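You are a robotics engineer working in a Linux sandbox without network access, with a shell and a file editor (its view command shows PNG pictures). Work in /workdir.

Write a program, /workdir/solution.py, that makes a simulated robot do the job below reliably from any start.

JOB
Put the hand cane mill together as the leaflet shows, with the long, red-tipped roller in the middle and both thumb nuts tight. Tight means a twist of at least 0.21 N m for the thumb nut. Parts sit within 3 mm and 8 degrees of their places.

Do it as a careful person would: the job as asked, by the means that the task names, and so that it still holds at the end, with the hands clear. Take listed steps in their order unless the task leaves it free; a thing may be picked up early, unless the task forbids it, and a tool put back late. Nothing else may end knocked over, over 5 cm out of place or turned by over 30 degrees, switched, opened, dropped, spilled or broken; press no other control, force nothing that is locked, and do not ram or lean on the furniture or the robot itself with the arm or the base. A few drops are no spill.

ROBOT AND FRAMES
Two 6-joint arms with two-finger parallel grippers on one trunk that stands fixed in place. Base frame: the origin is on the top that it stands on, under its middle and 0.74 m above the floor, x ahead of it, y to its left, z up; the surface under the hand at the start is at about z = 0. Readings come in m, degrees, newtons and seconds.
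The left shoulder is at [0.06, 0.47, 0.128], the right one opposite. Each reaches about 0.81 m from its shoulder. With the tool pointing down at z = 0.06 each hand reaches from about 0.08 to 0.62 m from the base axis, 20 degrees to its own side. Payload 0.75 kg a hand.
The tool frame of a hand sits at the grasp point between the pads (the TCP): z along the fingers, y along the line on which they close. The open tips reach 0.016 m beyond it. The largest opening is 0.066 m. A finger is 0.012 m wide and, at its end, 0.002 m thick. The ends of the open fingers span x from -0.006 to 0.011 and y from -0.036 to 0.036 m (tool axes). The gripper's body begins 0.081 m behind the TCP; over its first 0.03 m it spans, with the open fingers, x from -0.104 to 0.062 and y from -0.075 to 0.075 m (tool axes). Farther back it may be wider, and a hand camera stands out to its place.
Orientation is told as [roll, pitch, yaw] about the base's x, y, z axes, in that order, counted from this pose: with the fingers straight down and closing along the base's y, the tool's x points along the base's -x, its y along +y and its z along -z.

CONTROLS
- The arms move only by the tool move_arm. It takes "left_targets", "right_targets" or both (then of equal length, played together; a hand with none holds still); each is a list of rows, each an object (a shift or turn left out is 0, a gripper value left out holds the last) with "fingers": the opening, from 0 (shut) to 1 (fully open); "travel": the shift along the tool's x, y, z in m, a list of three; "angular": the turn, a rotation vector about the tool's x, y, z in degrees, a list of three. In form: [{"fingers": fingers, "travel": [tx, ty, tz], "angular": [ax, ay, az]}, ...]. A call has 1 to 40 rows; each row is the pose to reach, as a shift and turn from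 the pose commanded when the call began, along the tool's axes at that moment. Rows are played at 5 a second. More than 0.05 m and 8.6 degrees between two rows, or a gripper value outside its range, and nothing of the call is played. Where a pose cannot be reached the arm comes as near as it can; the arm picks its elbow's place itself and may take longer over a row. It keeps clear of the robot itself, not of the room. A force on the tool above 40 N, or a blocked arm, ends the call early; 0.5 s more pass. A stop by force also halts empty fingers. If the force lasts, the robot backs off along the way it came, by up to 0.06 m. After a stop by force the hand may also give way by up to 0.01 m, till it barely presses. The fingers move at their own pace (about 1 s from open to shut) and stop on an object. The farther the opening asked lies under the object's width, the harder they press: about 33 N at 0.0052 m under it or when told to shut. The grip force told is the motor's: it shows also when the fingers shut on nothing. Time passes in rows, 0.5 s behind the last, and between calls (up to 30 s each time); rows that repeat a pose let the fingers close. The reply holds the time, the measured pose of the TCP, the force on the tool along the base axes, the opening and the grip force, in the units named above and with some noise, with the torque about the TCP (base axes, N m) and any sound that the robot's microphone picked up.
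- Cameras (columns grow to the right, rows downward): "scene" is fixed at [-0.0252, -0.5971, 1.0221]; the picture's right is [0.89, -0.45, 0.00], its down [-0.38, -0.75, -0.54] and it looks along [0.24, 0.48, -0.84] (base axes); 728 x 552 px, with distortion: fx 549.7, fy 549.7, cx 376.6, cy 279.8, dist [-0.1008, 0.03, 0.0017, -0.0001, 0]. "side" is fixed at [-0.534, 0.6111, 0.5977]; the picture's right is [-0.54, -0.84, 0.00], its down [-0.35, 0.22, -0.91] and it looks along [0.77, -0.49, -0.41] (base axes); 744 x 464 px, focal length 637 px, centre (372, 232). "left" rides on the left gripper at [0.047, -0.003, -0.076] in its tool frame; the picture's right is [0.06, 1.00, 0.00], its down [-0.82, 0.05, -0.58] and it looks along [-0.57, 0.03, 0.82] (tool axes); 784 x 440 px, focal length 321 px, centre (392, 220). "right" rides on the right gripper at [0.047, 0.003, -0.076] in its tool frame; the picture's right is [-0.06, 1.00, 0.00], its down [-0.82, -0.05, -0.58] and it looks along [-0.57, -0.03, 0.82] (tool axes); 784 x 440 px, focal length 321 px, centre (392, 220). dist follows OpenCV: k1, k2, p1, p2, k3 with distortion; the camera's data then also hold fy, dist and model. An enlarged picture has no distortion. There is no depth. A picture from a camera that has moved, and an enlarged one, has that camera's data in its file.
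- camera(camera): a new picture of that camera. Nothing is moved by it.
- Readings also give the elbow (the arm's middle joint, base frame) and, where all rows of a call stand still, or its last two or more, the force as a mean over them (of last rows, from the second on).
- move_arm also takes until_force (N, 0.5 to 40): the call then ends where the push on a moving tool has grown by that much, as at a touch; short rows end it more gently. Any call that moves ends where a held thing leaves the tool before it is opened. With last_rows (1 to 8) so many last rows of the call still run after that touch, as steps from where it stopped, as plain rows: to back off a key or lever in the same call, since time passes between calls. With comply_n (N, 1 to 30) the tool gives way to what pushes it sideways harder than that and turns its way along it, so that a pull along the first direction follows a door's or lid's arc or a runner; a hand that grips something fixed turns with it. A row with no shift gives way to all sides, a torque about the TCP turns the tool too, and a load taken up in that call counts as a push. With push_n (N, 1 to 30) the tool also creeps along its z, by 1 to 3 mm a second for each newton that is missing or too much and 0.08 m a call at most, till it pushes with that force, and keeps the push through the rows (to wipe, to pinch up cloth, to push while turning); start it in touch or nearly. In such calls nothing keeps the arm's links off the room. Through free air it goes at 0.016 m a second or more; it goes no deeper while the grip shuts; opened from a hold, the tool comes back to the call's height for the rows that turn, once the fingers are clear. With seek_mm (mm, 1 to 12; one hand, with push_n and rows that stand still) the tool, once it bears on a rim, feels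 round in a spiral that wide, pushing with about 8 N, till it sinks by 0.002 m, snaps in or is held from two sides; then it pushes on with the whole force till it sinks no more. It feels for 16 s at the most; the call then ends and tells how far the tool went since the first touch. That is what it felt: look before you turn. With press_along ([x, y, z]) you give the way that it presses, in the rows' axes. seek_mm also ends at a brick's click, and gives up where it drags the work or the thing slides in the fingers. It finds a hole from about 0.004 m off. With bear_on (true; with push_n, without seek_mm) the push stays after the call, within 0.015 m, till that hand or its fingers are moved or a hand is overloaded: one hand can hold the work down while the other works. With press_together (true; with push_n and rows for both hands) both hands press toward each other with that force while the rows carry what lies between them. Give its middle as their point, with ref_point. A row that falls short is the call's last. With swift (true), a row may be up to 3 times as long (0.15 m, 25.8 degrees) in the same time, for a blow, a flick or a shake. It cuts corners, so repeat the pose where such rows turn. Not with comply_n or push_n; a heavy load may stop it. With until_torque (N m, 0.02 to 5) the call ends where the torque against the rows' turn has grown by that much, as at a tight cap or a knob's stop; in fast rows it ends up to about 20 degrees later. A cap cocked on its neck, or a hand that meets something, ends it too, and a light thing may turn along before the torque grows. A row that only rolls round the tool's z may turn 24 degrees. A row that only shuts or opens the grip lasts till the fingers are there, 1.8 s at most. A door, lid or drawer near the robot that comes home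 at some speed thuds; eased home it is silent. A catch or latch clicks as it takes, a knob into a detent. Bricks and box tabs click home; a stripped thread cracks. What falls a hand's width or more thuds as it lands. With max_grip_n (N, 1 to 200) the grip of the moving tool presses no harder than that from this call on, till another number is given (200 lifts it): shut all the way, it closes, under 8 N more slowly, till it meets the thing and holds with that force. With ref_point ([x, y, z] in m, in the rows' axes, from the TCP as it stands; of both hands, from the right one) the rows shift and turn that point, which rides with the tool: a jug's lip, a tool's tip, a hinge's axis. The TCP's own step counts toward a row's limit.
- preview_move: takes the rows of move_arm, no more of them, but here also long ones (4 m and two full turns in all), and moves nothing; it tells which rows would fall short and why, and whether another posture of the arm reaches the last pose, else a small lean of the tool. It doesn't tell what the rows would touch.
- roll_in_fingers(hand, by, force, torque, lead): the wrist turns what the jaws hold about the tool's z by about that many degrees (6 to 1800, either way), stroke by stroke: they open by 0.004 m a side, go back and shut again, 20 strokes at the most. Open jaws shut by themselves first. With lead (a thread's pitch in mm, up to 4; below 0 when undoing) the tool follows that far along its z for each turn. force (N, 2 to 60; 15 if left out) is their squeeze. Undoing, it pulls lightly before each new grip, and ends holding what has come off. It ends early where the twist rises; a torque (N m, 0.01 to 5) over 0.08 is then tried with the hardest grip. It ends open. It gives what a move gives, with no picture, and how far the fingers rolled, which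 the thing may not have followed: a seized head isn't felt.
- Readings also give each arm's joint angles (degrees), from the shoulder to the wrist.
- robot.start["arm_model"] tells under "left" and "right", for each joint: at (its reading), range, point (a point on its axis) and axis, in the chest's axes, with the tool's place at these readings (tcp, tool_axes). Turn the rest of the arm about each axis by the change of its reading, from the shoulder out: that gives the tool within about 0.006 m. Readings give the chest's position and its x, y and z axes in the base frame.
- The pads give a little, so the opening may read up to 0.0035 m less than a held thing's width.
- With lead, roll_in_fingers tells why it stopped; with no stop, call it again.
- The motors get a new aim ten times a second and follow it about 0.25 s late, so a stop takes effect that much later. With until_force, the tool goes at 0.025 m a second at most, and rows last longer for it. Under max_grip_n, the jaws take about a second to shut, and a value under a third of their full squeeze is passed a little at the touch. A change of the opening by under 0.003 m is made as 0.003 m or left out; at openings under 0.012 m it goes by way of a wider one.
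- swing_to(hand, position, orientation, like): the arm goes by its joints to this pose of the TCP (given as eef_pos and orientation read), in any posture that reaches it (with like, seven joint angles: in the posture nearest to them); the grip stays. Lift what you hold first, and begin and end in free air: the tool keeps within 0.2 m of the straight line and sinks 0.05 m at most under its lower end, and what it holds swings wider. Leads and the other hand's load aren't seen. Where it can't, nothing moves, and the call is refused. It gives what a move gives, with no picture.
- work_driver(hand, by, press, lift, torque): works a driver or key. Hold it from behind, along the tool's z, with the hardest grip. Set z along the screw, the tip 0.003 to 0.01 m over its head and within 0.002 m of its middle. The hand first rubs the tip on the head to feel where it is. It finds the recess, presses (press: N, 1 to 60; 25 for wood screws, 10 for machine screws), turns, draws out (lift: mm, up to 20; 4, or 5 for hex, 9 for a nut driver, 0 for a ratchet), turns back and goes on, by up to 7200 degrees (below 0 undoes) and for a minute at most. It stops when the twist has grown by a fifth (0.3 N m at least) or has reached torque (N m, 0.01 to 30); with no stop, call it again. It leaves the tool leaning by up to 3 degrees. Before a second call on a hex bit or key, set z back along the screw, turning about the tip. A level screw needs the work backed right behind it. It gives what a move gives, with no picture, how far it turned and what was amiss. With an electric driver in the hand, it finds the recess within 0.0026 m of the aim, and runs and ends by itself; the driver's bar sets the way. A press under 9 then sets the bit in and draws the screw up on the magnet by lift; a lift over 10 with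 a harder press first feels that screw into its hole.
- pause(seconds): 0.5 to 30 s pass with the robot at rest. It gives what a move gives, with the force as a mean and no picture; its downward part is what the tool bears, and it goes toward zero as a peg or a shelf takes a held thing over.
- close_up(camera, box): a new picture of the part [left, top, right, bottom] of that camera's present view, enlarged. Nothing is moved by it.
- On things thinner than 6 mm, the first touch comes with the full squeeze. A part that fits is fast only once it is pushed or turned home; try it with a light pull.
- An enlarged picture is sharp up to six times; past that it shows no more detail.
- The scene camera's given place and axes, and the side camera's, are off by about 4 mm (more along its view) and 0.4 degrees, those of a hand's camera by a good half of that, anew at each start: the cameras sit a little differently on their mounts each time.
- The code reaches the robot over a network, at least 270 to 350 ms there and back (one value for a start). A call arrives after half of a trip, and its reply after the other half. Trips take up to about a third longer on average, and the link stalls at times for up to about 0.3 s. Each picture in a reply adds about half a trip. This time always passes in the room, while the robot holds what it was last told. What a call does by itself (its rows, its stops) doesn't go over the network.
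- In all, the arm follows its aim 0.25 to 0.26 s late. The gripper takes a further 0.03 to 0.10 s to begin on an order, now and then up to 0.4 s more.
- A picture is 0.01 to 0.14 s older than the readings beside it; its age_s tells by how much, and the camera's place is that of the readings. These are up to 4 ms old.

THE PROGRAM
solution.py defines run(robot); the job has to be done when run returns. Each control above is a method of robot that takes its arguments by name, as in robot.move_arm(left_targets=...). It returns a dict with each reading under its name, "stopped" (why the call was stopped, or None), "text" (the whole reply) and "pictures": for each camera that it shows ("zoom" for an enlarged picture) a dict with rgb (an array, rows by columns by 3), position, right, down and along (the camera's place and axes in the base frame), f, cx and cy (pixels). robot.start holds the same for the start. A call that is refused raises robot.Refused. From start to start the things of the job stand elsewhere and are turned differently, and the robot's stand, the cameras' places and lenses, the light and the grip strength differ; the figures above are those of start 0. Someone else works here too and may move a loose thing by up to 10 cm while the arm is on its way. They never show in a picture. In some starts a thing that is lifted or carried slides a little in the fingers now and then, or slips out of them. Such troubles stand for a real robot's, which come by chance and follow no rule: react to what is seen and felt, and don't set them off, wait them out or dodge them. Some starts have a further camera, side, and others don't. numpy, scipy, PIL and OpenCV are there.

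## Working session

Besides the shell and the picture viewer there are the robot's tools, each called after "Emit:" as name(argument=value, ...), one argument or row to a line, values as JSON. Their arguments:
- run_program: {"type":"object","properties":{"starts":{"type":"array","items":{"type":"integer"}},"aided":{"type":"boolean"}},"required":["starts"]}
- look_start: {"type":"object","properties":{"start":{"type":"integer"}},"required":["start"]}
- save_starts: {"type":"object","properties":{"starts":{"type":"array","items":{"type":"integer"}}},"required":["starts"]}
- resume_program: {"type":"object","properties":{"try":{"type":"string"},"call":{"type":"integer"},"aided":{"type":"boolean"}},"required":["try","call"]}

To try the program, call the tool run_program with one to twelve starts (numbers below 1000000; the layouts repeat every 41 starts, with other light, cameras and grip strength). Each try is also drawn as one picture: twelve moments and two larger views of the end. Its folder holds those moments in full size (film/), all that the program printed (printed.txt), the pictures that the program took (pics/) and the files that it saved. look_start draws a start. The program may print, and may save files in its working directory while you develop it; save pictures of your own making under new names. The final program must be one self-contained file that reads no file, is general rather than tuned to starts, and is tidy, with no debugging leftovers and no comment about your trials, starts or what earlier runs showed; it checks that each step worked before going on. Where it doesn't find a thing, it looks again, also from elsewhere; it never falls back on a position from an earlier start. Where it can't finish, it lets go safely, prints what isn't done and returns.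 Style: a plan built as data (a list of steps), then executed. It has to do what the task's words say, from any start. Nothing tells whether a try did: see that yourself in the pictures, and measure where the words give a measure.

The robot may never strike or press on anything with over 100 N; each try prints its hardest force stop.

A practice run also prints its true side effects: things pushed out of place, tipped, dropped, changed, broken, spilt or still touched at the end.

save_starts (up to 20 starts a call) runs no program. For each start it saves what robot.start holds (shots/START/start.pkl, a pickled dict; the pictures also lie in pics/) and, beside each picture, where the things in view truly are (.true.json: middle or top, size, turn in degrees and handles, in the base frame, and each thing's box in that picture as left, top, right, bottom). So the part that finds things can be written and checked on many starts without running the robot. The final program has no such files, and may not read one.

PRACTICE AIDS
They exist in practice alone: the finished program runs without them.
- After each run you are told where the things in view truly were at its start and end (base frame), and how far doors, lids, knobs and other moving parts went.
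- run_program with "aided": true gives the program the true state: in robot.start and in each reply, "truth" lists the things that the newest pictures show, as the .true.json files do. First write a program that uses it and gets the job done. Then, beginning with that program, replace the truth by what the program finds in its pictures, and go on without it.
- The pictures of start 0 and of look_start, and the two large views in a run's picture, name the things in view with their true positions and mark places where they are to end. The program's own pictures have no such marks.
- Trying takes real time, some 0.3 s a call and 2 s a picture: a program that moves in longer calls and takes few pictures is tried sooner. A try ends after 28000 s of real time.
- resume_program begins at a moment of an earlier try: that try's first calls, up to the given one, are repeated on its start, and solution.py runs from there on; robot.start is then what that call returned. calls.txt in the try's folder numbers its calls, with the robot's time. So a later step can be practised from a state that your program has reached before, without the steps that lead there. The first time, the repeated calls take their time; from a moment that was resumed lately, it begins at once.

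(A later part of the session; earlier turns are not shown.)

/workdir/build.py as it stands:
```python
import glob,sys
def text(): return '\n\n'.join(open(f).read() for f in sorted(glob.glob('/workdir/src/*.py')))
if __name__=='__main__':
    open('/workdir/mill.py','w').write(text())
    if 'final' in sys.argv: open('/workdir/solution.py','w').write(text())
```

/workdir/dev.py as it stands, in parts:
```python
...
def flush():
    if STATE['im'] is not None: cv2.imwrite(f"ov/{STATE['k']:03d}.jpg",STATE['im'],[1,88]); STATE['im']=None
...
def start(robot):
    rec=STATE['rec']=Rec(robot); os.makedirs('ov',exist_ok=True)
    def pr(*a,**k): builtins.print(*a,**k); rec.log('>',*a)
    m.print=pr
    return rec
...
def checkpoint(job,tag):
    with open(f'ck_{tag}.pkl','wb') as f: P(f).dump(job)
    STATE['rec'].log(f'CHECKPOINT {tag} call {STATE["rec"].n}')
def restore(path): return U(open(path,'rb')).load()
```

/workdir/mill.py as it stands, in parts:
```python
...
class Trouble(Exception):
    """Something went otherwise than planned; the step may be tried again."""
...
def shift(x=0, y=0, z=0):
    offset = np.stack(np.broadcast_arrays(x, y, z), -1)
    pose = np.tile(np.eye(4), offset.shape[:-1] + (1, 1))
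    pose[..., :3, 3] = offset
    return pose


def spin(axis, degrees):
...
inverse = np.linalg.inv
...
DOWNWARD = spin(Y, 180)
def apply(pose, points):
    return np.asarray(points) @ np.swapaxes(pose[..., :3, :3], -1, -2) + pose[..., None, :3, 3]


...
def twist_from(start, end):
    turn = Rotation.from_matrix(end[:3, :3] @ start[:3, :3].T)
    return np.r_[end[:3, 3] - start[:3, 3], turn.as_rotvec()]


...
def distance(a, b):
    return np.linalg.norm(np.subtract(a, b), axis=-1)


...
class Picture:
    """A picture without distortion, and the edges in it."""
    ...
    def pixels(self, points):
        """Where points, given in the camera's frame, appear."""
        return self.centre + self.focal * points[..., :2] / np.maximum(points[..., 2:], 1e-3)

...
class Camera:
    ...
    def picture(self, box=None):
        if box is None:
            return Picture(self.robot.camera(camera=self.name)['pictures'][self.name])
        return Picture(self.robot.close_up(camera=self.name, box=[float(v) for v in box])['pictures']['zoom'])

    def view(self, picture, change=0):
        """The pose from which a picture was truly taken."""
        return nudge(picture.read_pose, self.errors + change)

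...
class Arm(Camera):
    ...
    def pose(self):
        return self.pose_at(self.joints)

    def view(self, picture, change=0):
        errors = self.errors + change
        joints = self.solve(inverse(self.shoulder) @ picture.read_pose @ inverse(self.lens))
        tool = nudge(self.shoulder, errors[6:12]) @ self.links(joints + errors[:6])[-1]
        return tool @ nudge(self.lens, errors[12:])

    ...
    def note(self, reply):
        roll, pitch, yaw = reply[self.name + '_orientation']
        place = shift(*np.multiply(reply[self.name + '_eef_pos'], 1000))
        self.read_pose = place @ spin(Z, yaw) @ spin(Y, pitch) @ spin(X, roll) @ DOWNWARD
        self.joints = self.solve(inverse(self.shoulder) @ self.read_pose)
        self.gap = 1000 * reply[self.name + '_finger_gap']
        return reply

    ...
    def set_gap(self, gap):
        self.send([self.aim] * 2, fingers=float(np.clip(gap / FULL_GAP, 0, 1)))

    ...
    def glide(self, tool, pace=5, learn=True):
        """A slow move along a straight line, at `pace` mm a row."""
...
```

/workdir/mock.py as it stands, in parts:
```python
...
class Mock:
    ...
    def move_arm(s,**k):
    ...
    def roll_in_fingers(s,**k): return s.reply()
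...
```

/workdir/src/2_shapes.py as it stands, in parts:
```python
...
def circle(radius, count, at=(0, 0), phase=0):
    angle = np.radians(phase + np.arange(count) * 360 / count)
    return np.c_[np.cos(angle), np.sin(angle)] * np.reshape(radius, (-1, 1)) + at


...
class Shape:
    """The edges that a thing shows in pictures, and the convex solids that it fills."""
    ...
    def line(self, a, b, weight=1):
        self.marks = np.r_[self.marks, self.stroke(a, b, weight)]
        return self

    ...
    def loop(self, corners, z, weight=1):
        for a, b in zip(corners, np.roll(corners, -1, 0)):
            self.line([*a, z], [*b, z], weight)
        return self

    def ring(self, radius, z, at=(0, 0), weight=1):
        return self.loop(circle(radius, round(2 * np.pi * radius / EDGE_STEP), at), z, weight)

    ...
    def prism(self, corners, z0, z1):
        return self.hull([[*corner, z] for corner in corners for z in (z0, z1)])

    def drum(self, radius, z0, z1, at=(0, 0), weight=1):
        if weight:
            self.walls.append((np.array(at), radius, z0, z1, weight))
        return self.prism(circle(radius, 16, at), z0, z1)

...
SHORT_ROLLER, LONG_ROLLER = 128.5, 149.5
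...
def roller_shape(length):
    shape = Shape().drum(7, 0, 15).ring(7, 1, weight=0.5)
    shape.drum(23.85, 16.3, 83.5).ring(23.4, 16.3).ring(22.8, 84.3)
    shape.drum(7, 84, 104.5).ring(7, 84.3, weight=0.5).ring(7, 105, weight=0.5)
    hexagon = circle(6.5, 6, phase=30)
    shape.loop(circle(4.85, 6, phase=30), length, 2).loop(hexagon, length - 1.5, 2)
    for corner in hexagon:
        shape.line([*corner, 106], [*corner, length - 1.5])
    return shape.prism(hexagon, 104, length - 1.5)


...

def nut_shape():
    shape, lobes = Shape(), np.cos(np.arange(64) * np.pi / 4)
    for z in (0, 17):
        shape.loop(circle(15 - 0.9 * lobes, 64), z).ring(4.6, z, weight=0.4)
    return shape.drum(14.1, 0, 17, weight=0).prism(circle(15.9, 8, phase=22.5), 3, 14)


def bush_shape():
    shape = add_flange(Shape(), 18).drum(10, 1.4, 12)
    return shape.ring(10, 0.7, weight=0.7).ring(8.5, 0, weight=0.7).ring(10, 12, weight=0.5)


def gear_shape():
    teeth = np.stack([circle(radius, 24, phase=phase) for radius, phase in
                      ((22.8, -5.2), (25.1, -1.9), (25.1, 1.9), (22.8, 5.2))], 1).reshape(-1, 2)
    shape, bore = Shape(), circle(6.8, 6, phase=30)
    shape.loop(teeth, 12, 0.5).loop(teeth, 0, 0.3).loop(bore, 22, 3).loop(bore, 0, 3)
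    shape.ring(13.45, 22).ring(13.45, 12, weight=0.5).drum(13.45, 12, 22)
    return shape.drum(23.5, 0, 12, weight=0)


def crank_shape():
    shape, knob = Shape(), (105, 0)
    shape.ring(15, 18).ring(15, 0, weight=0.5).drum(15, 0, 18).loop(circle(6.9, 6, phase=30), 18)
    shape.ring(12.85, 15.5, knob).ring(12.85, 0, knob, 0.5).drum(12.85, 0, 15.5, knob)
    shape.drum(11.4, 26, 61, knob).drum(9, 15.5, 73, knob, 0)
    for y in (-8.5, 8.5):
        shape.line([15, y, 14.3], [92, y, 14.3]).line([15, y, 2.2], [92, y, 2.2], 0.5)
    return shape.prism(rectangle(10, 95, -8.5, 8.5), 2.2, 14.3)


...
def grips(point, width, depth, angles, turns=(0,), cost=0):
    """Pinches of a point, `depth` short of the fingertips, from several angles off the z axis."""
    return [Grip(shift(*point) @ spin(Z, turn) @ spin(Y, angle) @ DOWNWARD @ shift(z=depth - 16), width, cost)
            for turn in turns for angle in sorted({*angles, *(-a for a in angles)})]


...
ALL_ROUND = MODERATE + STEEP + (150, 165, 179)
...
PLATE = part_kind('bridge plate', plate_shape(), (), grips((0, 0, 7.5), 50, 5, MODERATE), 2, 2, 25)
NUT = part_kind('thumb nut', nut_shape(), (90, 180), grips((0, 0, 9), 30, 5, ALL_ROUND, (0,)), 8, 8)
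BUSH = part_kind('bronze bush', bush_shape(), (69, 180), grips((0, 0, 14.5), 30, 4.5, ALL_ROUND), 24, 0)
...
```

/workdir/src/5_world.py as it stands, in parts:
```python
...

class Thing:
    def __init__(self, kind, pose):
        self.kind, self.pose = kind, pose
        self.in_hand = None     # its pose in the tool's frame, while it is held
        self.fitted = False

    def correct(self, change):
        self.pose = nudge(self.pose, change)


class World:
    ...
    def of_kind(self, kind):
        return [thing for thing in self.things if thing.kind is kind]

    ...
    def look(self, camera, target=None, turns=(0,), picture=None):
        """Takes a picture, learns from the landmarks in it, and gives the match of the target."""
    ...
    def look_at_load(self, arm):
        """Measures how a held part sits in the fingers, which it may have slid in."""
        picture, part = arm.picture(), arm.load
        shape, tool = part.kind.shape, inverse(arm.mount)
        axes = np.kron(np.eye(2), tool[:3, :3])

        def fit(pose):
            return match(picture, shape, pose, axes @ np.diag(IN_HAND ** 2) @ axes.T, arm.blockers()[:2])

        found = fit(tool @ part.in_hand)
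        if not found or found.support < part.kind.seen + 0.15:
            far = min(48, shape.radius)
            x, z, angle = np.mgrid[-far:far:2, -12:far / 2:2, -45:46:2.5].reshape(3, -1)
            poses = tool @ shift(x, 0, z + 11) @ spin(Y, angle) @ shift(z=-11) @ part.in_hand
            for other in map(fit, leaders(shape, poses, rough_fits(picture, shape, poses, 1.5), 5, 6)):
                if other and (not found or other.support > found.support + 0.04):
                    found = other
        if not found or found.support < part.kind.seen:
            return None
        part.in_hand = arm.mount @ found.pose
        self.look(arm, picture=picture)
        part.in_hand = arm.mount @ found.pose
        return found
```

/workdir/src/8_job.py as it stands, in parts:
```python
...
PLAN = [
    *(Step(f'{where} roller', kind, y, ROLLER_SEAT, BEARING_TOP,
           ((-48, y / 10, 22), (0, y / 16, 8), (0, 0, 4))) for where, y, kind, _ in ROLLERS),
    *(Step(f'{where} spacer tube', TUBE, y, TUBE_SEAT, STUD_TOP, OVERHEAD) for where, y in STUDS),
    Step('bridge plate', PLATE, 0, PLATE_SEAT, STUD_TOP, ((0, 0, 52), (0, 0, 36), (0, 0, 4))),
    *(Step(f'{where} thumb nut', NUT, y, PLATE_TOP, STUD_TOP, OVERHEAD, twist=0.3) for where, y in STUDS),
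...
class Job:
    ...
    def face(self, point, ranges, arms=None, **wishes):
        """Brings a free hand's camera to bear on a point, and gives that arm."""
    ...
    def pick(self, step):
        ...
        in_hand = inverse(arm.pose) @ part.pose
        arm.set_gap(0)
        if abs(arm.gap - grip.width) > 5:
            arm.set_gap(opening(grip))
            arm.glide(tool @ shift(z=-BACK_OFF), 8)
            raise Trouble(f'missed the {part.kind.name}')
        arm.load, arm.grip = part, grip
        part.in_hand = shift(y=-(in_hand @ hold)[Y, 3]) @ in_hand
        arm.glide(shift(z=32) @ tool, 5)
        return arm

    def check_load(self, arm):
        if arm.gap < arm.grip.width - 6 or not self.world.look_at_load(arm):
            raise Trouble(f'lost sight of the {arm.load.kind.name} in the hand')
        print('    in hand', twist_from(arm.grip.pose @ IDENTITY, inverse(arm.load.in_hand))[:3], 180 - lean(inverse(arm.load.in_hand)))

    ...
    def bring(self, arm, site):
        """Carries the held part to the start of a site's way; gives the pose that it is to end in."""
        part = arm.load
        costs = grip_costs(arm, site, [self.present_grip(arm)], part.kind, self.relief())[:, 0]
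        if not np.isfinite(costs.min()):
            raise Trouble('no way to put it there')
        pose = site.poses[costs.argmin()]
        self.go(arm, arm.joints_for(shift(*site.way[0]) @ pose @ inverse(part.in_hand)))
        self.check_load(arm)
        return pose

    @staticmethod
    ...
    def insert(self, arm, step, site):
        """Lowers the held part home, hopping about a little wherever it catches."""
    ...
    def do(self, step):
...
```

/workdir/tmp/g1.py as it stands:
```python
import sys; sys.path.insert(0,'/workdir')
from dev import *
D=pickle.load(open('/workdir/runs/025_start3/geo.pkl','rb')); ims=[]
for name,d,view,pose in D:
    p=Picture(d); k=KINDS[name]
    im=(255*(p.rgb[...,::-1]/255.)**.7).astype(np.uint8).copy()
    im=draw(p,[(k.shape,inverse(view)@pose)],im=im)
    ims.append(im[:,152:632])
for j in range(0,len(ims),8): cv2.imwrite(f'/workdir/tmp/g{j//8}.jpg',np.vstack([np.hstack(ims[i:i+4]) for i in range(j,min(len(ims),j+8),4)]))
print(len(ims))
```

View /workdir/tmp/g0.jpg

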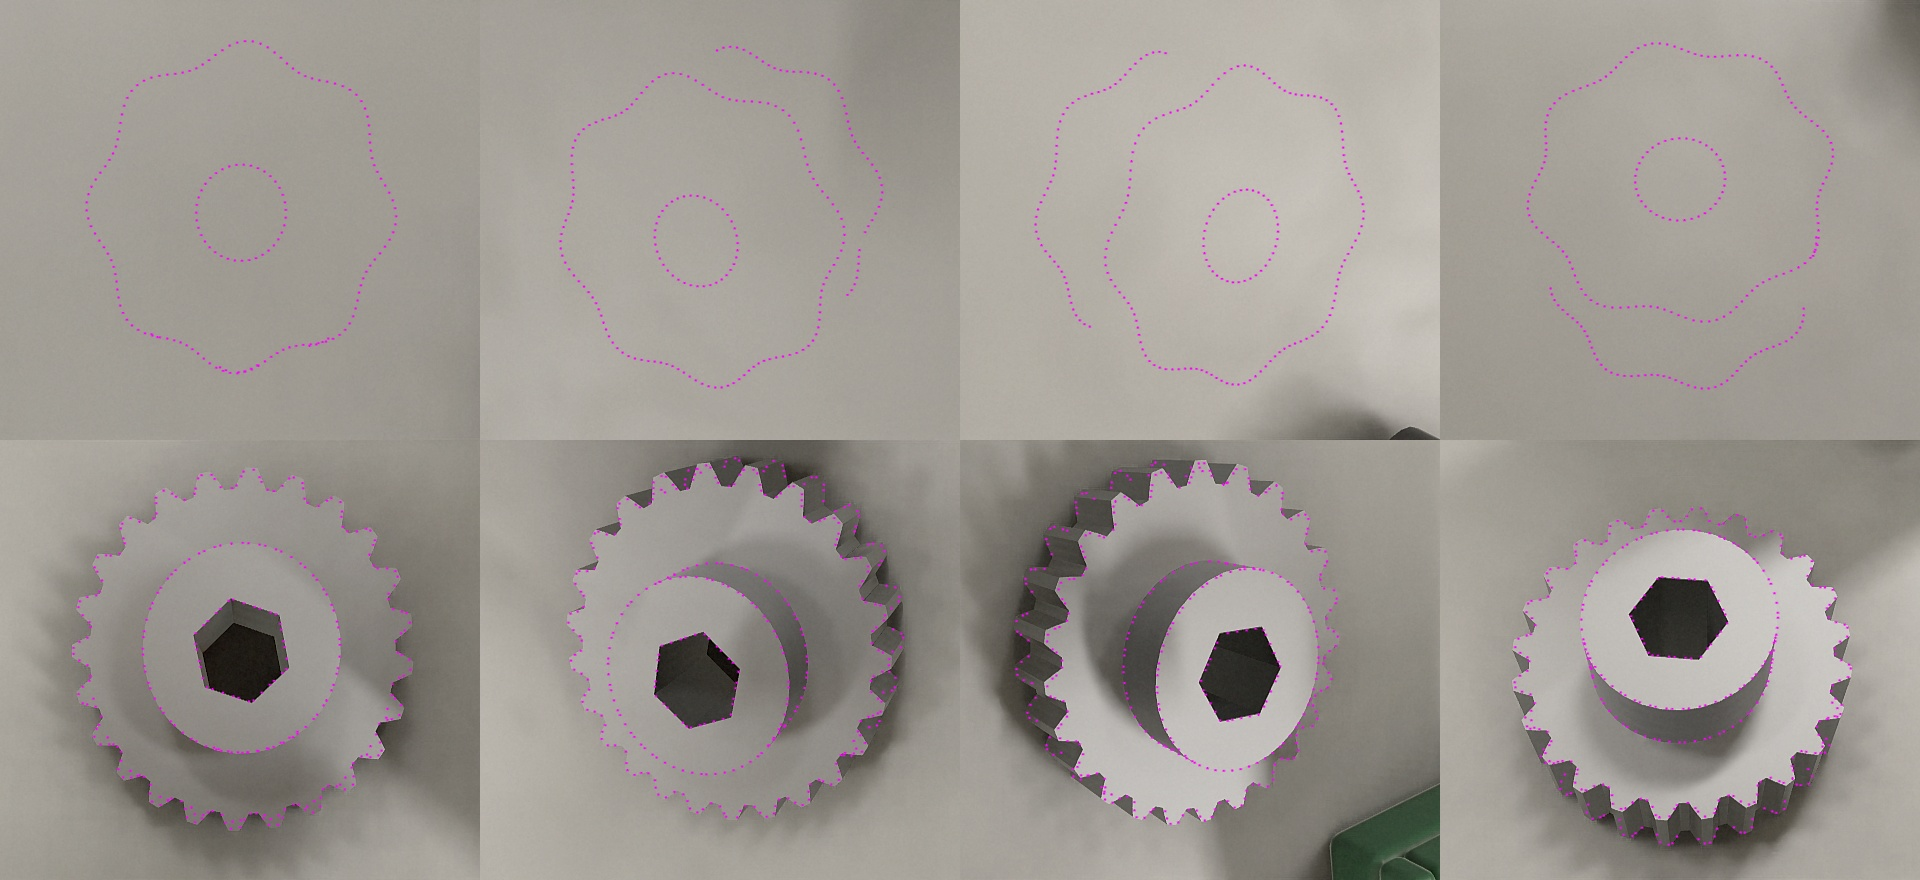

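View /workdir/tmp/g1.jpg

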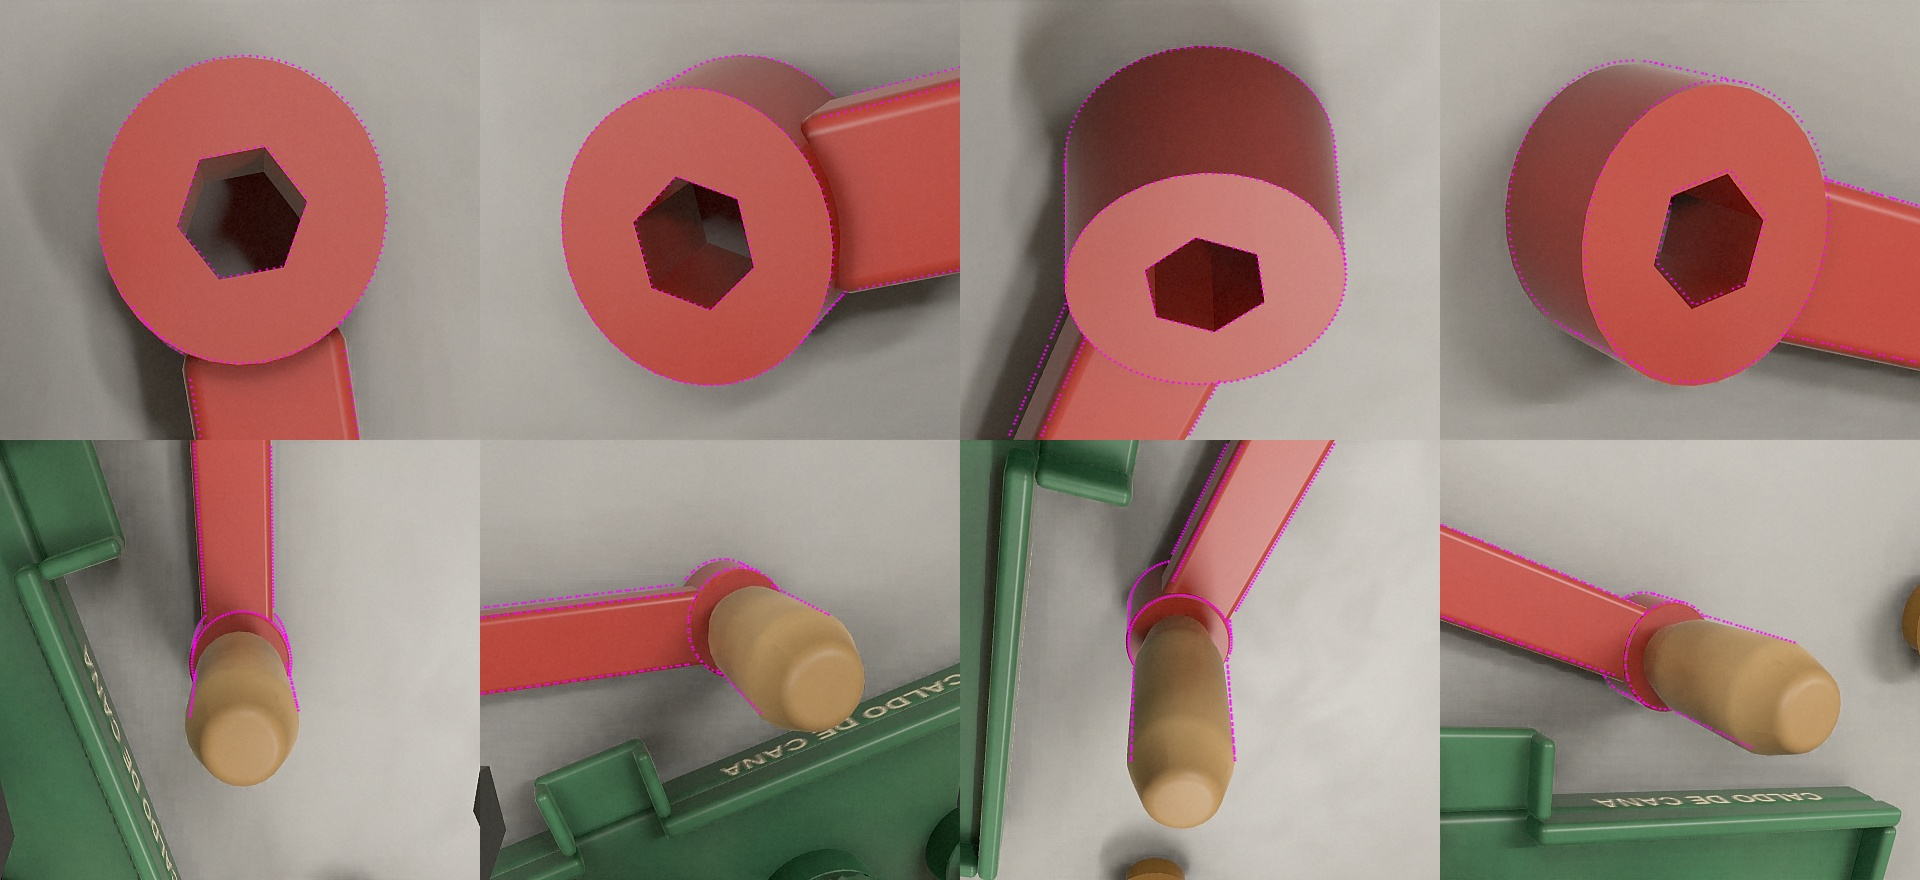

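View /workdir/tmp/g2.jpg

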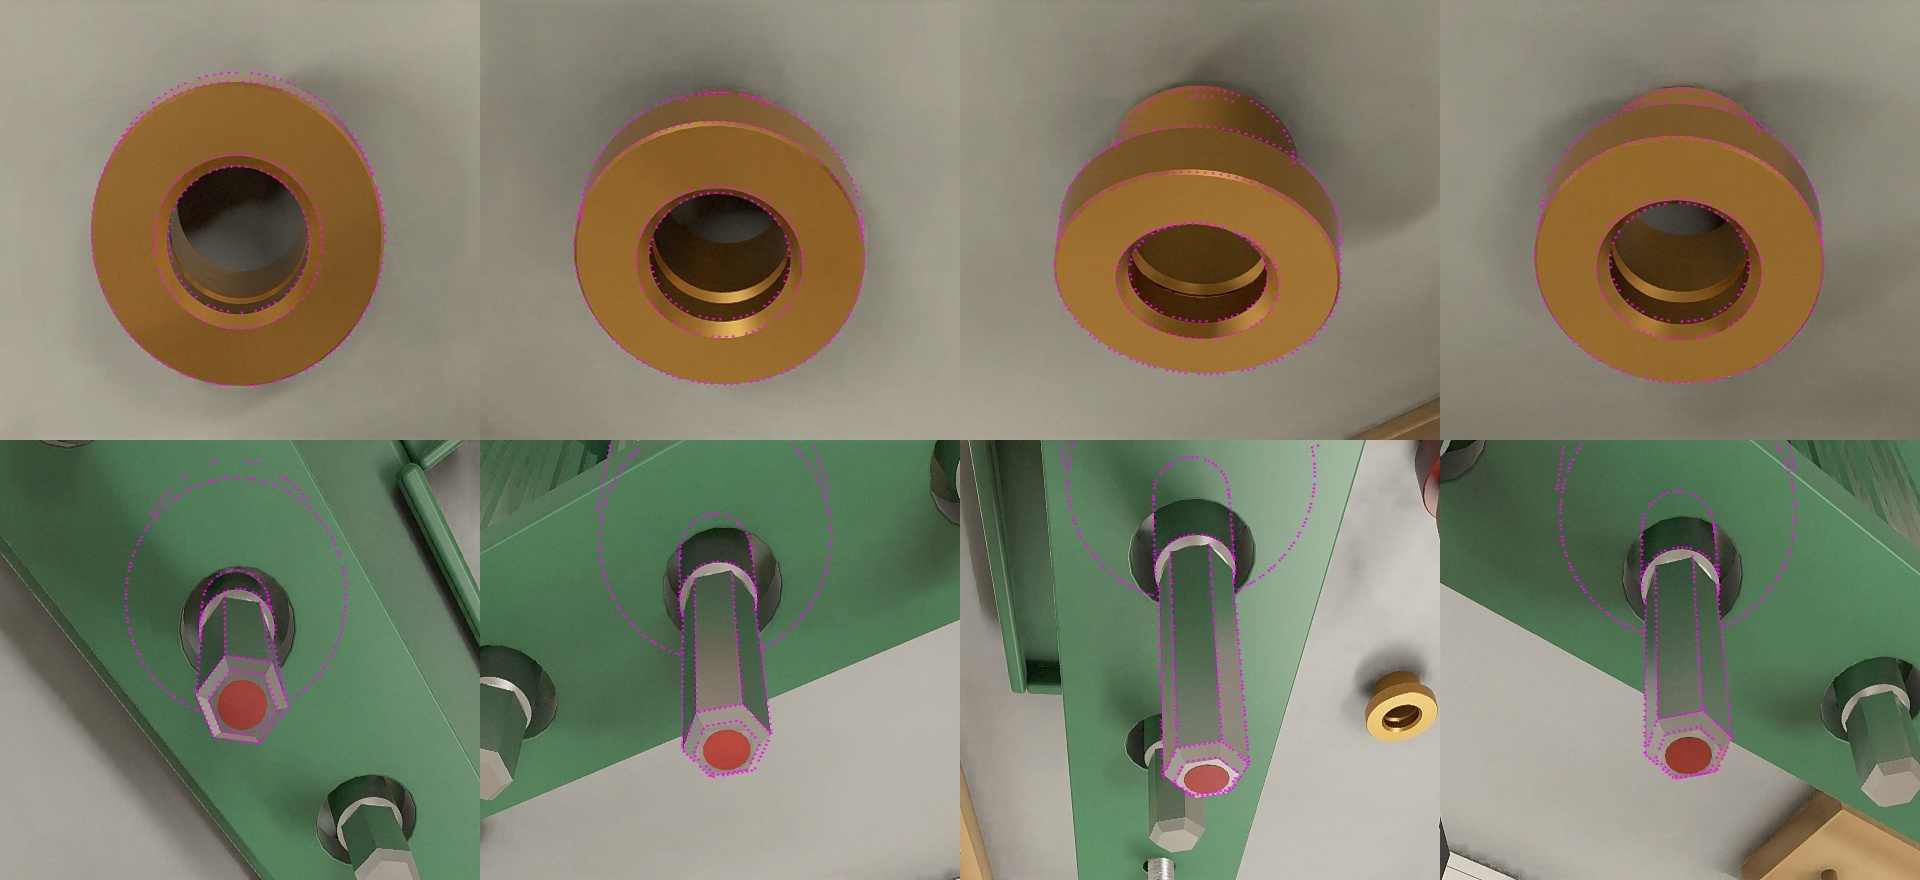

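```bash
cd /workdir && python3 - <<'EOF'
p='/workdir/src/2_shapes.py'; s=open(p).read()
s=s.replace(".loop(bore, 22, 3).loop(bore, 0, 3)",".loop(bore, 22, 3)")
s=s.replace("shape.ring(12.85, 15.5, knob).ring(12.85, 0, knob, 0.5).drum(12.85, 0, 15.5, knob)","shape.ring(12.85, 15.5, knob).ring(12.85, 2.5, knob, 0.5).drum(12.85, 2.5, 15.5, knob)")
s=s.replace(".line([15, y, 2.2], [92, y, 2.2], 0.5)",".line([15, y, 4.5], [92, y, 4.5], 0.5)").replace("-8.5, 8.5), 2.2, 14.3)","-8.5, 8.5), 4.5, 14.3)")
s=s.replace("    return shape.prism(hexagon, 104, length - 1.5)","    if length == LONG_ROLLER:\n        shape.ring(3.5, length + 0.3, weight=3)\n    return shape.prism(hexagon, 104, length - 1.5)")
open(p,'w').write(s)
p='/workdir/src/5_world.py'; s=open(p).read()
s=s.replace("if not found or found.support < part.kind.seen + 0.15:","if not found or found.support < max(part.kind.seen, 0.8 * part.clarity):")
s=s.replace("other.support > found.support + 0.04","other.support > found.support + 0.08")
s=s.replace("        part.in_hand = arm.mount @ found.pose\n        self.look(arm, picture=picture)\n","        part.in_hand, part.clarity = arm.mount @ found.pose, found.support\n        self.look(arm, picture=picture)\n")
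s=s.replace("        self.fitted = False\n","        self.clarity = 0        # the support with which it was last seen there\n        self.fitted = False\n")
s=s.replace("class Thing:\n","class Thing:\n    clarity = 0\n")
open(p,'w').write(s)
p='/workdir/src/8_job.py'; s=open(p).read()
s=s.replace("""        arm.glide(shift(z=32) @ tool, 5)
""","""        self.check_load(arm)
        arm.glide(shift(z=32) @ tool, 5)
""")
open(p,'w').write(s)
p='/workdir/src/2_shapes.py'; s=open(p).read()
s=s.replace("ALL_ROUND, (0,)), 8, 8)","ALL_ROUND, (0,)), 8, 8, 20, 0.35)")
open(p,'w').write(s)
EOF
python3 build.py
cat > solution.py <<'EOF'
import sys; sys.path.insert(0,'/workdir')
import dev
from dev import *
def run(robot):
    robot=dev.start(robot); robot.n=228
    out=[]
    try:
        job=restore('/workdir/runs/024_start3/ck_5.pkl'); w=job.world
        def near(kind,x,y): return min(w.of_kind(kind),key=lambda t:distance(t.pose[:2,3],(x,y)))
        for part,pt,r in [(near(NUT,197,-198),(0,0,9),24)]:
            for slant,heading in ((5,0),(25,90),(45,-60),(40,30)):
                P=apply(part.pose,pt)[0]
                arm=job.face(P,(130,170,210),slant=slant,heading=heading)
                pic=arm.picture(); w.look(arm,part,picture=pic)
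                c=apply(inverse(arm.view(pic)),P); u=pic.pixels(c)[0]; h=r*pic.focal/c[0,2]
                d=robot.close_up(camera=arm.name,box=[float(v) for v in (max(0,u[0]-1.78*h),max(0,u[1]-h),u[0]+1.78*h,u[1]+h)])['pictures']['zoom']
                out.append((part.kind.name,dict(d),arm.view(Picture(d)),part.pose.copy()))
        def tighten(s,arm,step):
            checkpoint(job,'onstud')
            def tr(): print([(t['centre'],t['yaw'],t['tilt']) for t in robot.camera(camera=arm.name)['truth'] if t['name']=='thumb nut'],arm.pose[:3,3],arm.joints)
            tr()
            for by in (360,1800,1800):
                r=arm.note(robot.roll_in_fingers(hand=arm.name,by=by,torque=.3,lead=1.25))
                print(r['t'],[l for l in r['text'].split('\n') if not l.startswith(('left','right_','t:','chest'))],arm.gap); tr()
            raise Trouble('stop')
        Job.tighten=tighten
        job.do(PLAN[6])
    except Exception: traceback.print_exc(file=sys.stdout)
    pickle.dump(out,open('geo.pkl','wb'))
    flush()
EOF
```

```text
(no output)
```

Emit:
resume_program(
  try="024_start3",
  call=228,
  aided=true,
)

```text
start 3: the program ran to its end; ended at 907 s after 91 calls; force stops 0; side effects: cm nut0 is still touched; picture: runs/026_start3/film.png
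truly, at the start (base frame, m): bronze bush middle [0.337, 0.299, 0.009], turned -28.0 degrees; short roller middle [0.51, 0.262, 0.064], turned -41.0 degrees; gear middle [0.114, -0.116, 0.011], turned -138.0 degrees; bronze bush middle [0.1, -0.031, 0.009], turned 95.0 degrees; long roller middle [0.29, 0.158, 0.075], turned 177.0 degrees; gear middle [0.382, -0.231, 0.011], turned -100.0 degrees; bronze bush middle [0.191, 0.099, 0.009], turned 44.0 degrees; short roller middle [0.277, 0.445, 0.064], turned 122.0 degrees; gear middle [0.187, -0.405, 0.011], turned -5.0 degrees; spacer tube middle [0.425, 0.175, 0.062], turned -90.0 degrees; spacer tube middle [0.425, 0.125, 0.062], turned -90.0 degrees; bridge plate middle [0.434, -0.048, 0.006], turned -79.0 degrees; crank middle [0.194, -0.053, 0.037], turned 77.0 degrees; thumb nut middle [0.197, -0.198, 0.009], turned -109.0 degrees; thumb nut middle [0.46, -0.384, 0.009], turned -144.0 degrees; draining block middle [0.425, 0.265, 0.02], turned -90.0 degrees
truly, at the end (base frame, m): bronze bush middle [0.337, 0.299, 0.009], turned -28.0 degrees; short roller middle [0.3, -0.1, 0.084], turned -102.0 degrees; gear middle [0.114, -0.116, 0.011], turned -138.0 degrees; bronze bush middle [0.1, -0.031, 0.009], turned 95.0 degrees; long roller middle [0.3, -0.05, 0.095], turned 166.0 degrees; gear middle [0.382, -0.231, 0.011], turned -100.0 degrees; bronze bush middle [0.191, 0.099, 0.009], turned 44.0 degrees; short roller middle [0.3, 0.0, 0.084], turned 48.0 degrees; gear middle [0.187, -0.405, 0.011], turned -5.0 degrees; spacer tube middle [0.3, 0.055, 0.07], turned -126.0 degrees; spacer tube middle [0.3, -0.155, 0.07], turned -120.0 degrees; bridge plate middle [0.3, -0.05, 0.115], turned -90.0 degrees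; crank middle [0.194, -0.053, 0.037], turned 77.0 degrees; thumb nut middle [0.3, 0.055, 0.137], turned 24.0 degrees; thumb nut middle [0.46, -0.384, 0.009], turned -144.0 degrees; draining block middle [0.425, 0.265, 0.02], turned -90.0 degrees
left thumb nut
  picking with the right hand
    in hand [2.02 0.34 0.35] 6.004058693677905
    in hand [2.9  0.63 1.28] 6.099658701970412
    in hand [3.68 0.93 2.72] 4.62370854350894
  picking with the left hand
    in hand [ 0.02 -1.93  0.98] 8.39914143664194
    in hand [ 0.21 -2.74  2.15] 7.259595505138634
    in hand [ 0.2  -4.01  4.25] 5.019892155180827
  picking with the left hand
    in hand [-0.7   0.25  2.37] 2.3220711009130923
    in hand [-0.48 -0.03  3.11] 3.289571546470029
    in hand [-1.06  0.95  0.87] 1.0940571796602114
    hop 0 aim 11.3 reached 12.2
[([0.301, 0.055, 0.143], -135.0, 1), ([0.46, -0.384, 0.009], -144.0, 0)] [301.63  55.07 154.08] [59.59 25.18 68.76  0.23 86.73 10.38]
845.9 ['fingers rolled: 163.0', 'strokes: 5', 'stopped: the arm has no room for the strokes'] 30.8
[([0.3, 0.055, 0.137], 62.0, 0), ([0.46, -0.384, 0.009], -144.0, 0)] [298.7   56.87 143.09] [  59.92   25.07   71.05   -0.09   85.   -174.28]
876.7 ['fingers rolled: 34.0', 'strokes: 3', 'stopped: the arm has no room for the strokes'] 29.6
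[([0.3, 0.055, 0.137], 25.0, 0), ([0.46, -0.384, 0.009], -144.0, 0)] [298.3   58.24 141.04] [  60.17   25.     71.56   -0.79   84.8  -175.26]
906.1 ['fingers rolled: 3.0', 'strokes: 3', 'stopped: the arm has no room for the strokes'] 28.5
[([0.3, 0.055, 0.137], 24.0, 0), ([0.46, -0.384, 0.009], -144.0, 0)] [297.1   59.02 139.48] [  60.45   24.87   72.09   -1.29   84.55 -175.22]
Traceback (most recent call last):
  File "solution.py", line 27, in run
    job.do(PLAN[6])
    ~~~~~~^^^^^^^^^
  File "/workdir/mill.py", line 1413, in do
    self.tighten(arm, step)
    ~~~~~~~~~~~~^^^^^^^^^^^
  File "solution.py", line 25, in tighten
    raise Trouble('stop')
mill.Trouble: stop
```

```bash
cd /workdir && grep -A8 "CHECKPOINT" runs/026_start3/log.txt | cut -c1-250; sed -i 's/025_start3/026_start3/' tmp/g1.py && python3 tmp/g1.py
```

```text
   CHECKPOINT onstud call 312
313 camera t=None left  
314 roll_in_fingers t=845.9 l [298.8  58.4 142.4] [ -0.2  -1.1 125.8] gap 30.8 grip 13.5 F [-4.4, 4.4, -0.3] the arm has no room for the strokes ['fingers rolled: 163.0', 'strokes: 5', 'stopped: the arm has no room for the strokes']
315 camera t=None left  
316 roll_in_fingers t=876.7 l [298.4  59.8 140.3] [ -0.9  -1.3 124.5] gap 29.6 grip 12.6 F [4.6, -5.3, 2.6] the arm has no room for the strokes ['fingers rolled: 34.0', 'strokes: 3', 'stopped: the arm has no room for the strokes']
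317 camera t=None left  
318 roll_in_fingers t=906.1 l [297.2  60.6 138.7] [ -1.4  -1.4 124.2] gap 28.5 grip 14.3 F [2.2, 1.0, 1.2] the arm has no room for the strokes ['fingers rolled: 3.0', 'strokes: 3', 'stopped: the arm has no room for the strokes']
319 camera t=None left  
4
```

View /workdir/tmp/g0.jpg

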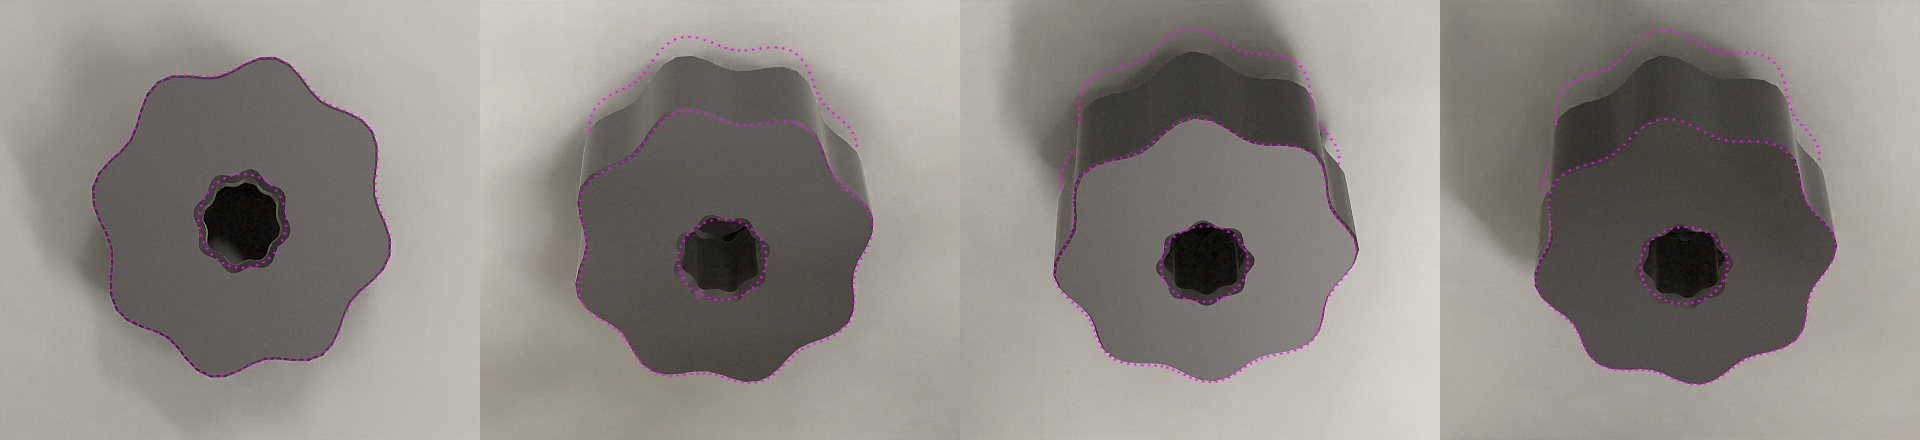

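```bash
cd /workdir && python3 - <<'EOF'
p='/workdir/src/2_shapes.py'; s=open(p).read()
a=s.index("def nut_shape"); b=s.index("def bush_shape")
s=s[:a]+'''def nut_shape():
    shape, outline = Shape(), circle(15.05 - 0.9 * np.cos(np.arange(64) * np.pi / 4), 64)
    shape.loop(outline, 17).loop(outline, 4.8).ring(4.7, 17, weight=0.4).drum(9, 0, 4.8, weight=0)
    return shape.drum(14.1, 4.8, 17, weight=0).prism(circle(15.9, 8, phase=22.5), 7, 15)


'''+s[b:]
s=s.replace("grips((0, 0, 9), 30, 5, ALL_ROUND, (0,))","grips((0, 0, 11.5), 30, 5.5, ALL_ROUND)")
open(p,'w').write(s)
EOF
python3 build.py
cat > solution.py <<'EOF'
import sys; sys.path.insert(0,'/workdir')
import dev
from dev import *
def run(robot):
    robot=dev.start(robot); robot.n=312
    try:
        job=restore('/workdir/runs/026_start3/ck_onstud.pkl'); w=job.world; arm=job.arms[0]
        def tr(): print('   ',[(t['centre'],t['yaw'],t['tilt']) for t in robot.camera(camera=arm.name)['truth'] if t['name']=='thumb nut' and t['centre'][2]>.05],arm.pose[:3,3],arm.joints[5].round(1))
        tr()
        for k in (dict(by=30),dict(by=90),dict(by=180,lead=1.25),dict(by=180,lead=1.25,force=30)):
            r=arm.note(robot.roll_in_fingers(hand=arm.name,**k))
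            print(k,r['t'],[l for l in r['text'].split('\n') if not l.startswith(('left','right_','t:','chest'))],arm.gap,r['left_wrist_torque']); tr()
    except Exception: traceback.print_exc(file=sys.stdout)
    flush()
EOF
```

```text
(no output)
```

Emit:
resume_program(
  try="026_start3",
  call=312,
  aided=true,
)

```text
start 3: the program ran to its end; ended at 933 s after 9 calls; force stops 0; side effects: none; picture: runs/027_start3/film.png
truly, at the start (base frame, m): bronze bush middle [0.337, 0.299, 0.009], turned -28.0 degrees; short roller middle [0.51, 0.262, 0.064], turned -41.0 degrees; gear middle [0.114, -0.116, 0.011], turned -138.0 degrees; bronze bush middle [0.1, -0.031, 0.009], turned 95.0 degrees; long roller middle [0.29, 0.158, 0.075], turned 177.0 degrees; gear middle [0.382, -0.231, 0.011], turned -100.0 degrees; bronze bush middle [0.191, 0.099, 0.009], turned 44.0 degrees; short roller middle [0.277, 0.445, 0.064], turned 122.0 degrees; gear middle [0.187, -0.405, 0.011], turned -5.0 degrees; spacer tube middle [0.425, 0.175, 0.062], turned -90.0 degrees; spacer tube middle [0.425, 0.125, 0.062], turned -90.0 degrees; bridge plate middle [0.434, -0.048, 0.006], turned -79.0 degrees; crank middle [0.194, -0.053, 0.037], turned 77.0 degrees; thumb nut middle [0.197, -0.198, 0.009], turned -109.0 degrees; thumb nut middle [0.46, -0.384, 0.009], turned -144.0 degrees; draining block middle [0.425, 0.265, 0.02], turned -90.0 degrees
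truly, at the end (base frame, m): bronze bush middle [0.337, 0.299, 0.009], turned -28.0 degrees; short roller middle [0.3, -0.1, 0.084], turned -102.0 degrees; gear middle [0.114, -0.116, 0.011], turned -138.0 degrees; bronze bush middle [0.1, -0.031, 0.009], turned 95.0 degrees; long roller middle [0.3, -0.05, 0.095], turned 166.0 degrees; gear middle [0.382, -0.231, 0.011], turned -100.0 degrees; bronze bush middle [0.191, 0.099, 0.009], turned 44.0 degrees; short roller middle [0.3, 0.0, 0.084], turned 48.0 degrees; gear middle [0.187, -0.405, 0.011], turned -5.0 degrees; spacer tube middle [0.3, 0.055, 0.07], turned -126.0 degrees; spacer tube middle [0.3, -0.155, 0.07], turned -120.0 degrees; bridge plate middle [0.3, -0.049, 0.115], turned -90.0 degrees; crank middle [0.194, -0.053, 0.037], turned 77.0 degrees; thumb nut middle [0.3, 0.055, 0.136], turned 119.0 degrees; thumb nut middle [0.46, -0.384, 0.009], turned -144.0 degrees; draining block middle [0.425, 0.265, 0.02], turned -90.0 degrees
    [([0.301, 0.055, 0.143], -135.0, 1)] [301.63  55.07 154.08] 10.4
{'by': 30} 818.3 ['fingers rolled: 30.0', 'strokes: 1'] 48.2 [0.27, 0.19, -0.01]
    [([0.3, 0.055, 0.137], -164.0, 0)] [301.82  54.67 153.69] -19.5
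{'by': 90} 826.9 ['fingers rolled: 90.0', 'strokes: 2'] 48.2 [0.08, 0.16, 0.07]
    [([0.3, 0.055, 0.137], 107.0, 0)] [300.54  56.4  153.34] -109.6
{'by': 180, 'lead': 1.25} 879.4 ['fingers rolled: 173.0', 'strokes: 6', 'stopped: the arm has no room for the strokes'] 31.4 [0.05, -0.02, 0.03]
    [([0.3, 0.055, 0.136], -66.0, 0)] [300.    55.87 146.91] -161.0
{'by': 180, 'lead': 1.25, 'force': 30} 932.6 ['fingers rolled: 180.0', 'strokes: 5'] 48.0 [-0.21, -0.25, 0.04]
    [([0.3, 0.055, 0.136], 119.0, 0)] [299.    56.27 145.81] -125.7
```

```bash
cd /workdir && cat > solution.py <<'EOF'
import sys; sys.path.insert(0,'/workdir')
import dev
from dev import *
def run(robot):
    robot=dev.start(robot); robot.n=312
    try:
        job=restore('/workdir/runs/026_start3/ck_onstud.pkl'); w=job.world; arm=job.arms[0]
        def tr(): print('   ',[(t['centre'],t['yaw'],t['tilt']) for t in robot.camera(camera=arm.name)['truth'] if t['name']=='thumb nut' and t['centre'][2]>.05],arm.pose[:3,3],arm.joints[5].round(1))
        def roll(by,pace,gap,**k):
            n=int(np.ceil(abs(by)/pace)); rows=[dict(fingers=gap/66)]*2+[dict(angular=[0,0,by*(i+1)/n]) for i in range(n)]
            r=arm.note(robot.move_arm(left_targets=rows,**k)); arm.aim=arm.read_pose if r['stopped'] else arm.aim@spin(Z,by)
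            if gap==0: print(by,r['t'],r['stopped'],round(arm.gap,1),r['left_gripper_force'],r['left_wrist_torque'][2],'lag',np.degrees(twist_from(arm.read_pose,arm.aim)[5]).round(2))
            return r
        arm.glide(shift(z=-6)@arm.pose,2,False); tr()
        arm.set_gap(44)
        for _ in range(2): arm.glide(shift(300,55,145)@spin(Z,np.degrees(np.arctan2(arm.pose[1,1],arm.pose[0,1]))-90)@DOWNWARD,2)
        for k in range(10):
            roll(arm.joints[5]-155,23,44)
            r=roll(310,23,0,until_torque=.12,max_grip_n=8); tr()
            if r['stopped']: break
        checkpoint(job,'seated')
        roll(arm.joints[5]-60,23,44)
        for k in range(12):
            r=roll(2,2,0,max_grip_n=200)
            if abs(r['left_wrist_torque'][2])>.36: break
        tr()
    except Exception: traceback.print_exc(file=sys.stdout)
    flush()
EOF
```

```text
(no output)
```

Emit:
resume_program(
  try="026_start3",
  call=312,
  aided=true,
)

```text
start 3: the program ran to its end; ended at 924 s after 43 calls; force stops 0; side effects: cm nut0 is still touched; picture: runs/028_start3/film.png
truly, at the start (base frame, m): bronze bush middle [0.337, 0.299, 0.009], turned -28.0 degrees; short roller middle [0.51, 0.262, 0.064], turned -41.0 degrees; gear middle [0.114, -0.116, 0.011], turned -138.0 degrees; bronze bush middle [0.1, -0.031, 0.009], turned 95.0 degrees; long roller middle [0.29, 0.158, 0.075], turned 177.0 degrees; gear middle [0.382, -0.231, 0.011], turned -100.0 degrees; bronze bush middle [0.191, 0.099, 0.009], turned 44.0 degrees; short roller middle [0.277, 0.445, 0.064], turned 122.0 degrees; gear middle [0.187, -0.405, 0.011], turned -5.0 degrees; spacer tube middle [0.425, 0.175, 0.062], turned -90.0 degrees; spacer tube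 middle [0.425, 0.125, 0.062], turned -90.0 degrees; bridge plate middle [0.434, -0.048, 0.006], turned -79.0 degrees; crank middle [0.194, -0.053, 0.037], turned 77.0 degrees; thumb nut middle [0.197, -0.198, 0.009], turned -109.0 degrees; thumb nut middle [0.46, -0.384, 0.009], turned -144.0 degrees; draining block middle [0.425, 0.265, 0.02], turned -90.0 degrees
truly, at the end (base frame, m): bronze bush middle [0.337, 0.299, 0.009], turned -28.0 degrees; short roller middle [0.3, -0.1, 0.084], turned -102.0 degrees; gear middle [0.114, -0.116, 0.011], turned -138.0 degrees; bronze bush middle [0.1, -0.031, 0.009], turned 95.0 degrees; long roller middle [0.3, -0.05, 0.095], turned 166.0 degrees; gear middle [0.382, -0.231, 0.011], turned -100.0 degrees; bronze bush middle [0.191, 0.099, 0.009], turned 44.0 degrees; short roller middle [0.3, 0.0, 0.084], turned 48.0 degrees; gear middle [0.187, -0.405, 0.011], turned -5.0 degrees; spacer tube middle [0.3, 0.055, 0.07], turned -126.0 degrees; spacer tube middle [0.3, -0.155, 0.07], turned -120.0 degrees; bridge plate middle [0.3, -0.049, 0.115], turned -90.0 degrees; crank middle [0.194, -0.053, 0.037], turned 77.0 degrees; thumb nut middle [0.3, 0.055, 0.13], turned 145.0 degrees; thumb nut middle [0.46, -0.384, 0.009], turned -144.0 degrees; draining block middle [0.425, 0.265, 0.02], turned -90.0 degrees
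    [([0.3, 0.055, 0.137], -135.0, 0)] [301.1   54.48 148.77] 10.4
310 828.0 None 30.6 6.7 0.02 lag -0.84
    [([0.3, 0.055, 0.136], -74.0, 0)] [300.39  55.74 145.68] -154.2
310 838.8 None 30.6 8.2 0.06 lag -0.88
    [([0.3, 0.055, 0.135], -14.0, 0)] [301.69  55.23 145.71] -155.0
310 849.8 None 30.6 7.4 0.09 lag -0.34
    [([0.3, 0.055, 0.134], 46.0, 0)] [301.38  55.03 145.31] -155.5
310 860.2 None 30.5 8.2 0.04 lag -1.05
    [([0.3, 0.055, 0.133], 106.0, 0)] [299.99  55.83 145.49] -154.2
310 870.6 None 30.5 8.0 0.02 lag -0.86
    [([0.3, 0.055, 0.132], 164.0, 0)] [300.89  55.64 145.39] -155.3
310 881.5 None 30.6 7.1 0.02 lag -0.62
    [([0.3, 0.055, 0.131], -134.0, 0)] [301.19  55.33 145.11] -155.2
310 893.5 None 30.6 6.8 0.06 lag -0.46
    [([0.3, 0.055, 0.13], -74.0, 0)] [301.09  55.43 144.8 ] -155.2
310 903.3 stopped in row 9 (left hand): the torque grew by the amount asked; the commanded pose is now the measured one 30.7 8.5 -0.23 lag 0.0
    [([0.3, 0.055, 0.13], 152.0, 0)] [299.4   56.34 145.36] 12.5
2 907.8 None 30.9 20.7 0.24 lag -2.24
2 909.2 None 31.0 20.8 0.31 lag -2.64
2 910.6 None 31.0 21.2 0.32 lag -2.54
2 912.1 None 31.0 21.1 0.33 lag -2.94
2 913.5 None 31.0 20.8 0.31 lag -2.95
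2 915.1 None 31.1 20.5 0.34 lag -2.54
2 916.5 None 31.0 21.0 0.33 lag -2.64
2 917.9 None 31.0 20.7 0.26 lag -2.35
2 919.4 None 30.9 21.0 0.19 lag -2.45
2 920.8 None 30.6 20.9 0.19 lag -2.15
2 922.3 None 30.4 20.9 0.14 lag -2.25
2 923.7 None 30.2 21.1 0.21 lag -2.35
    [([0.3, 0.055, 0.13], 145.0, 0)] [298.8   56.35 145.36] 38.4
```

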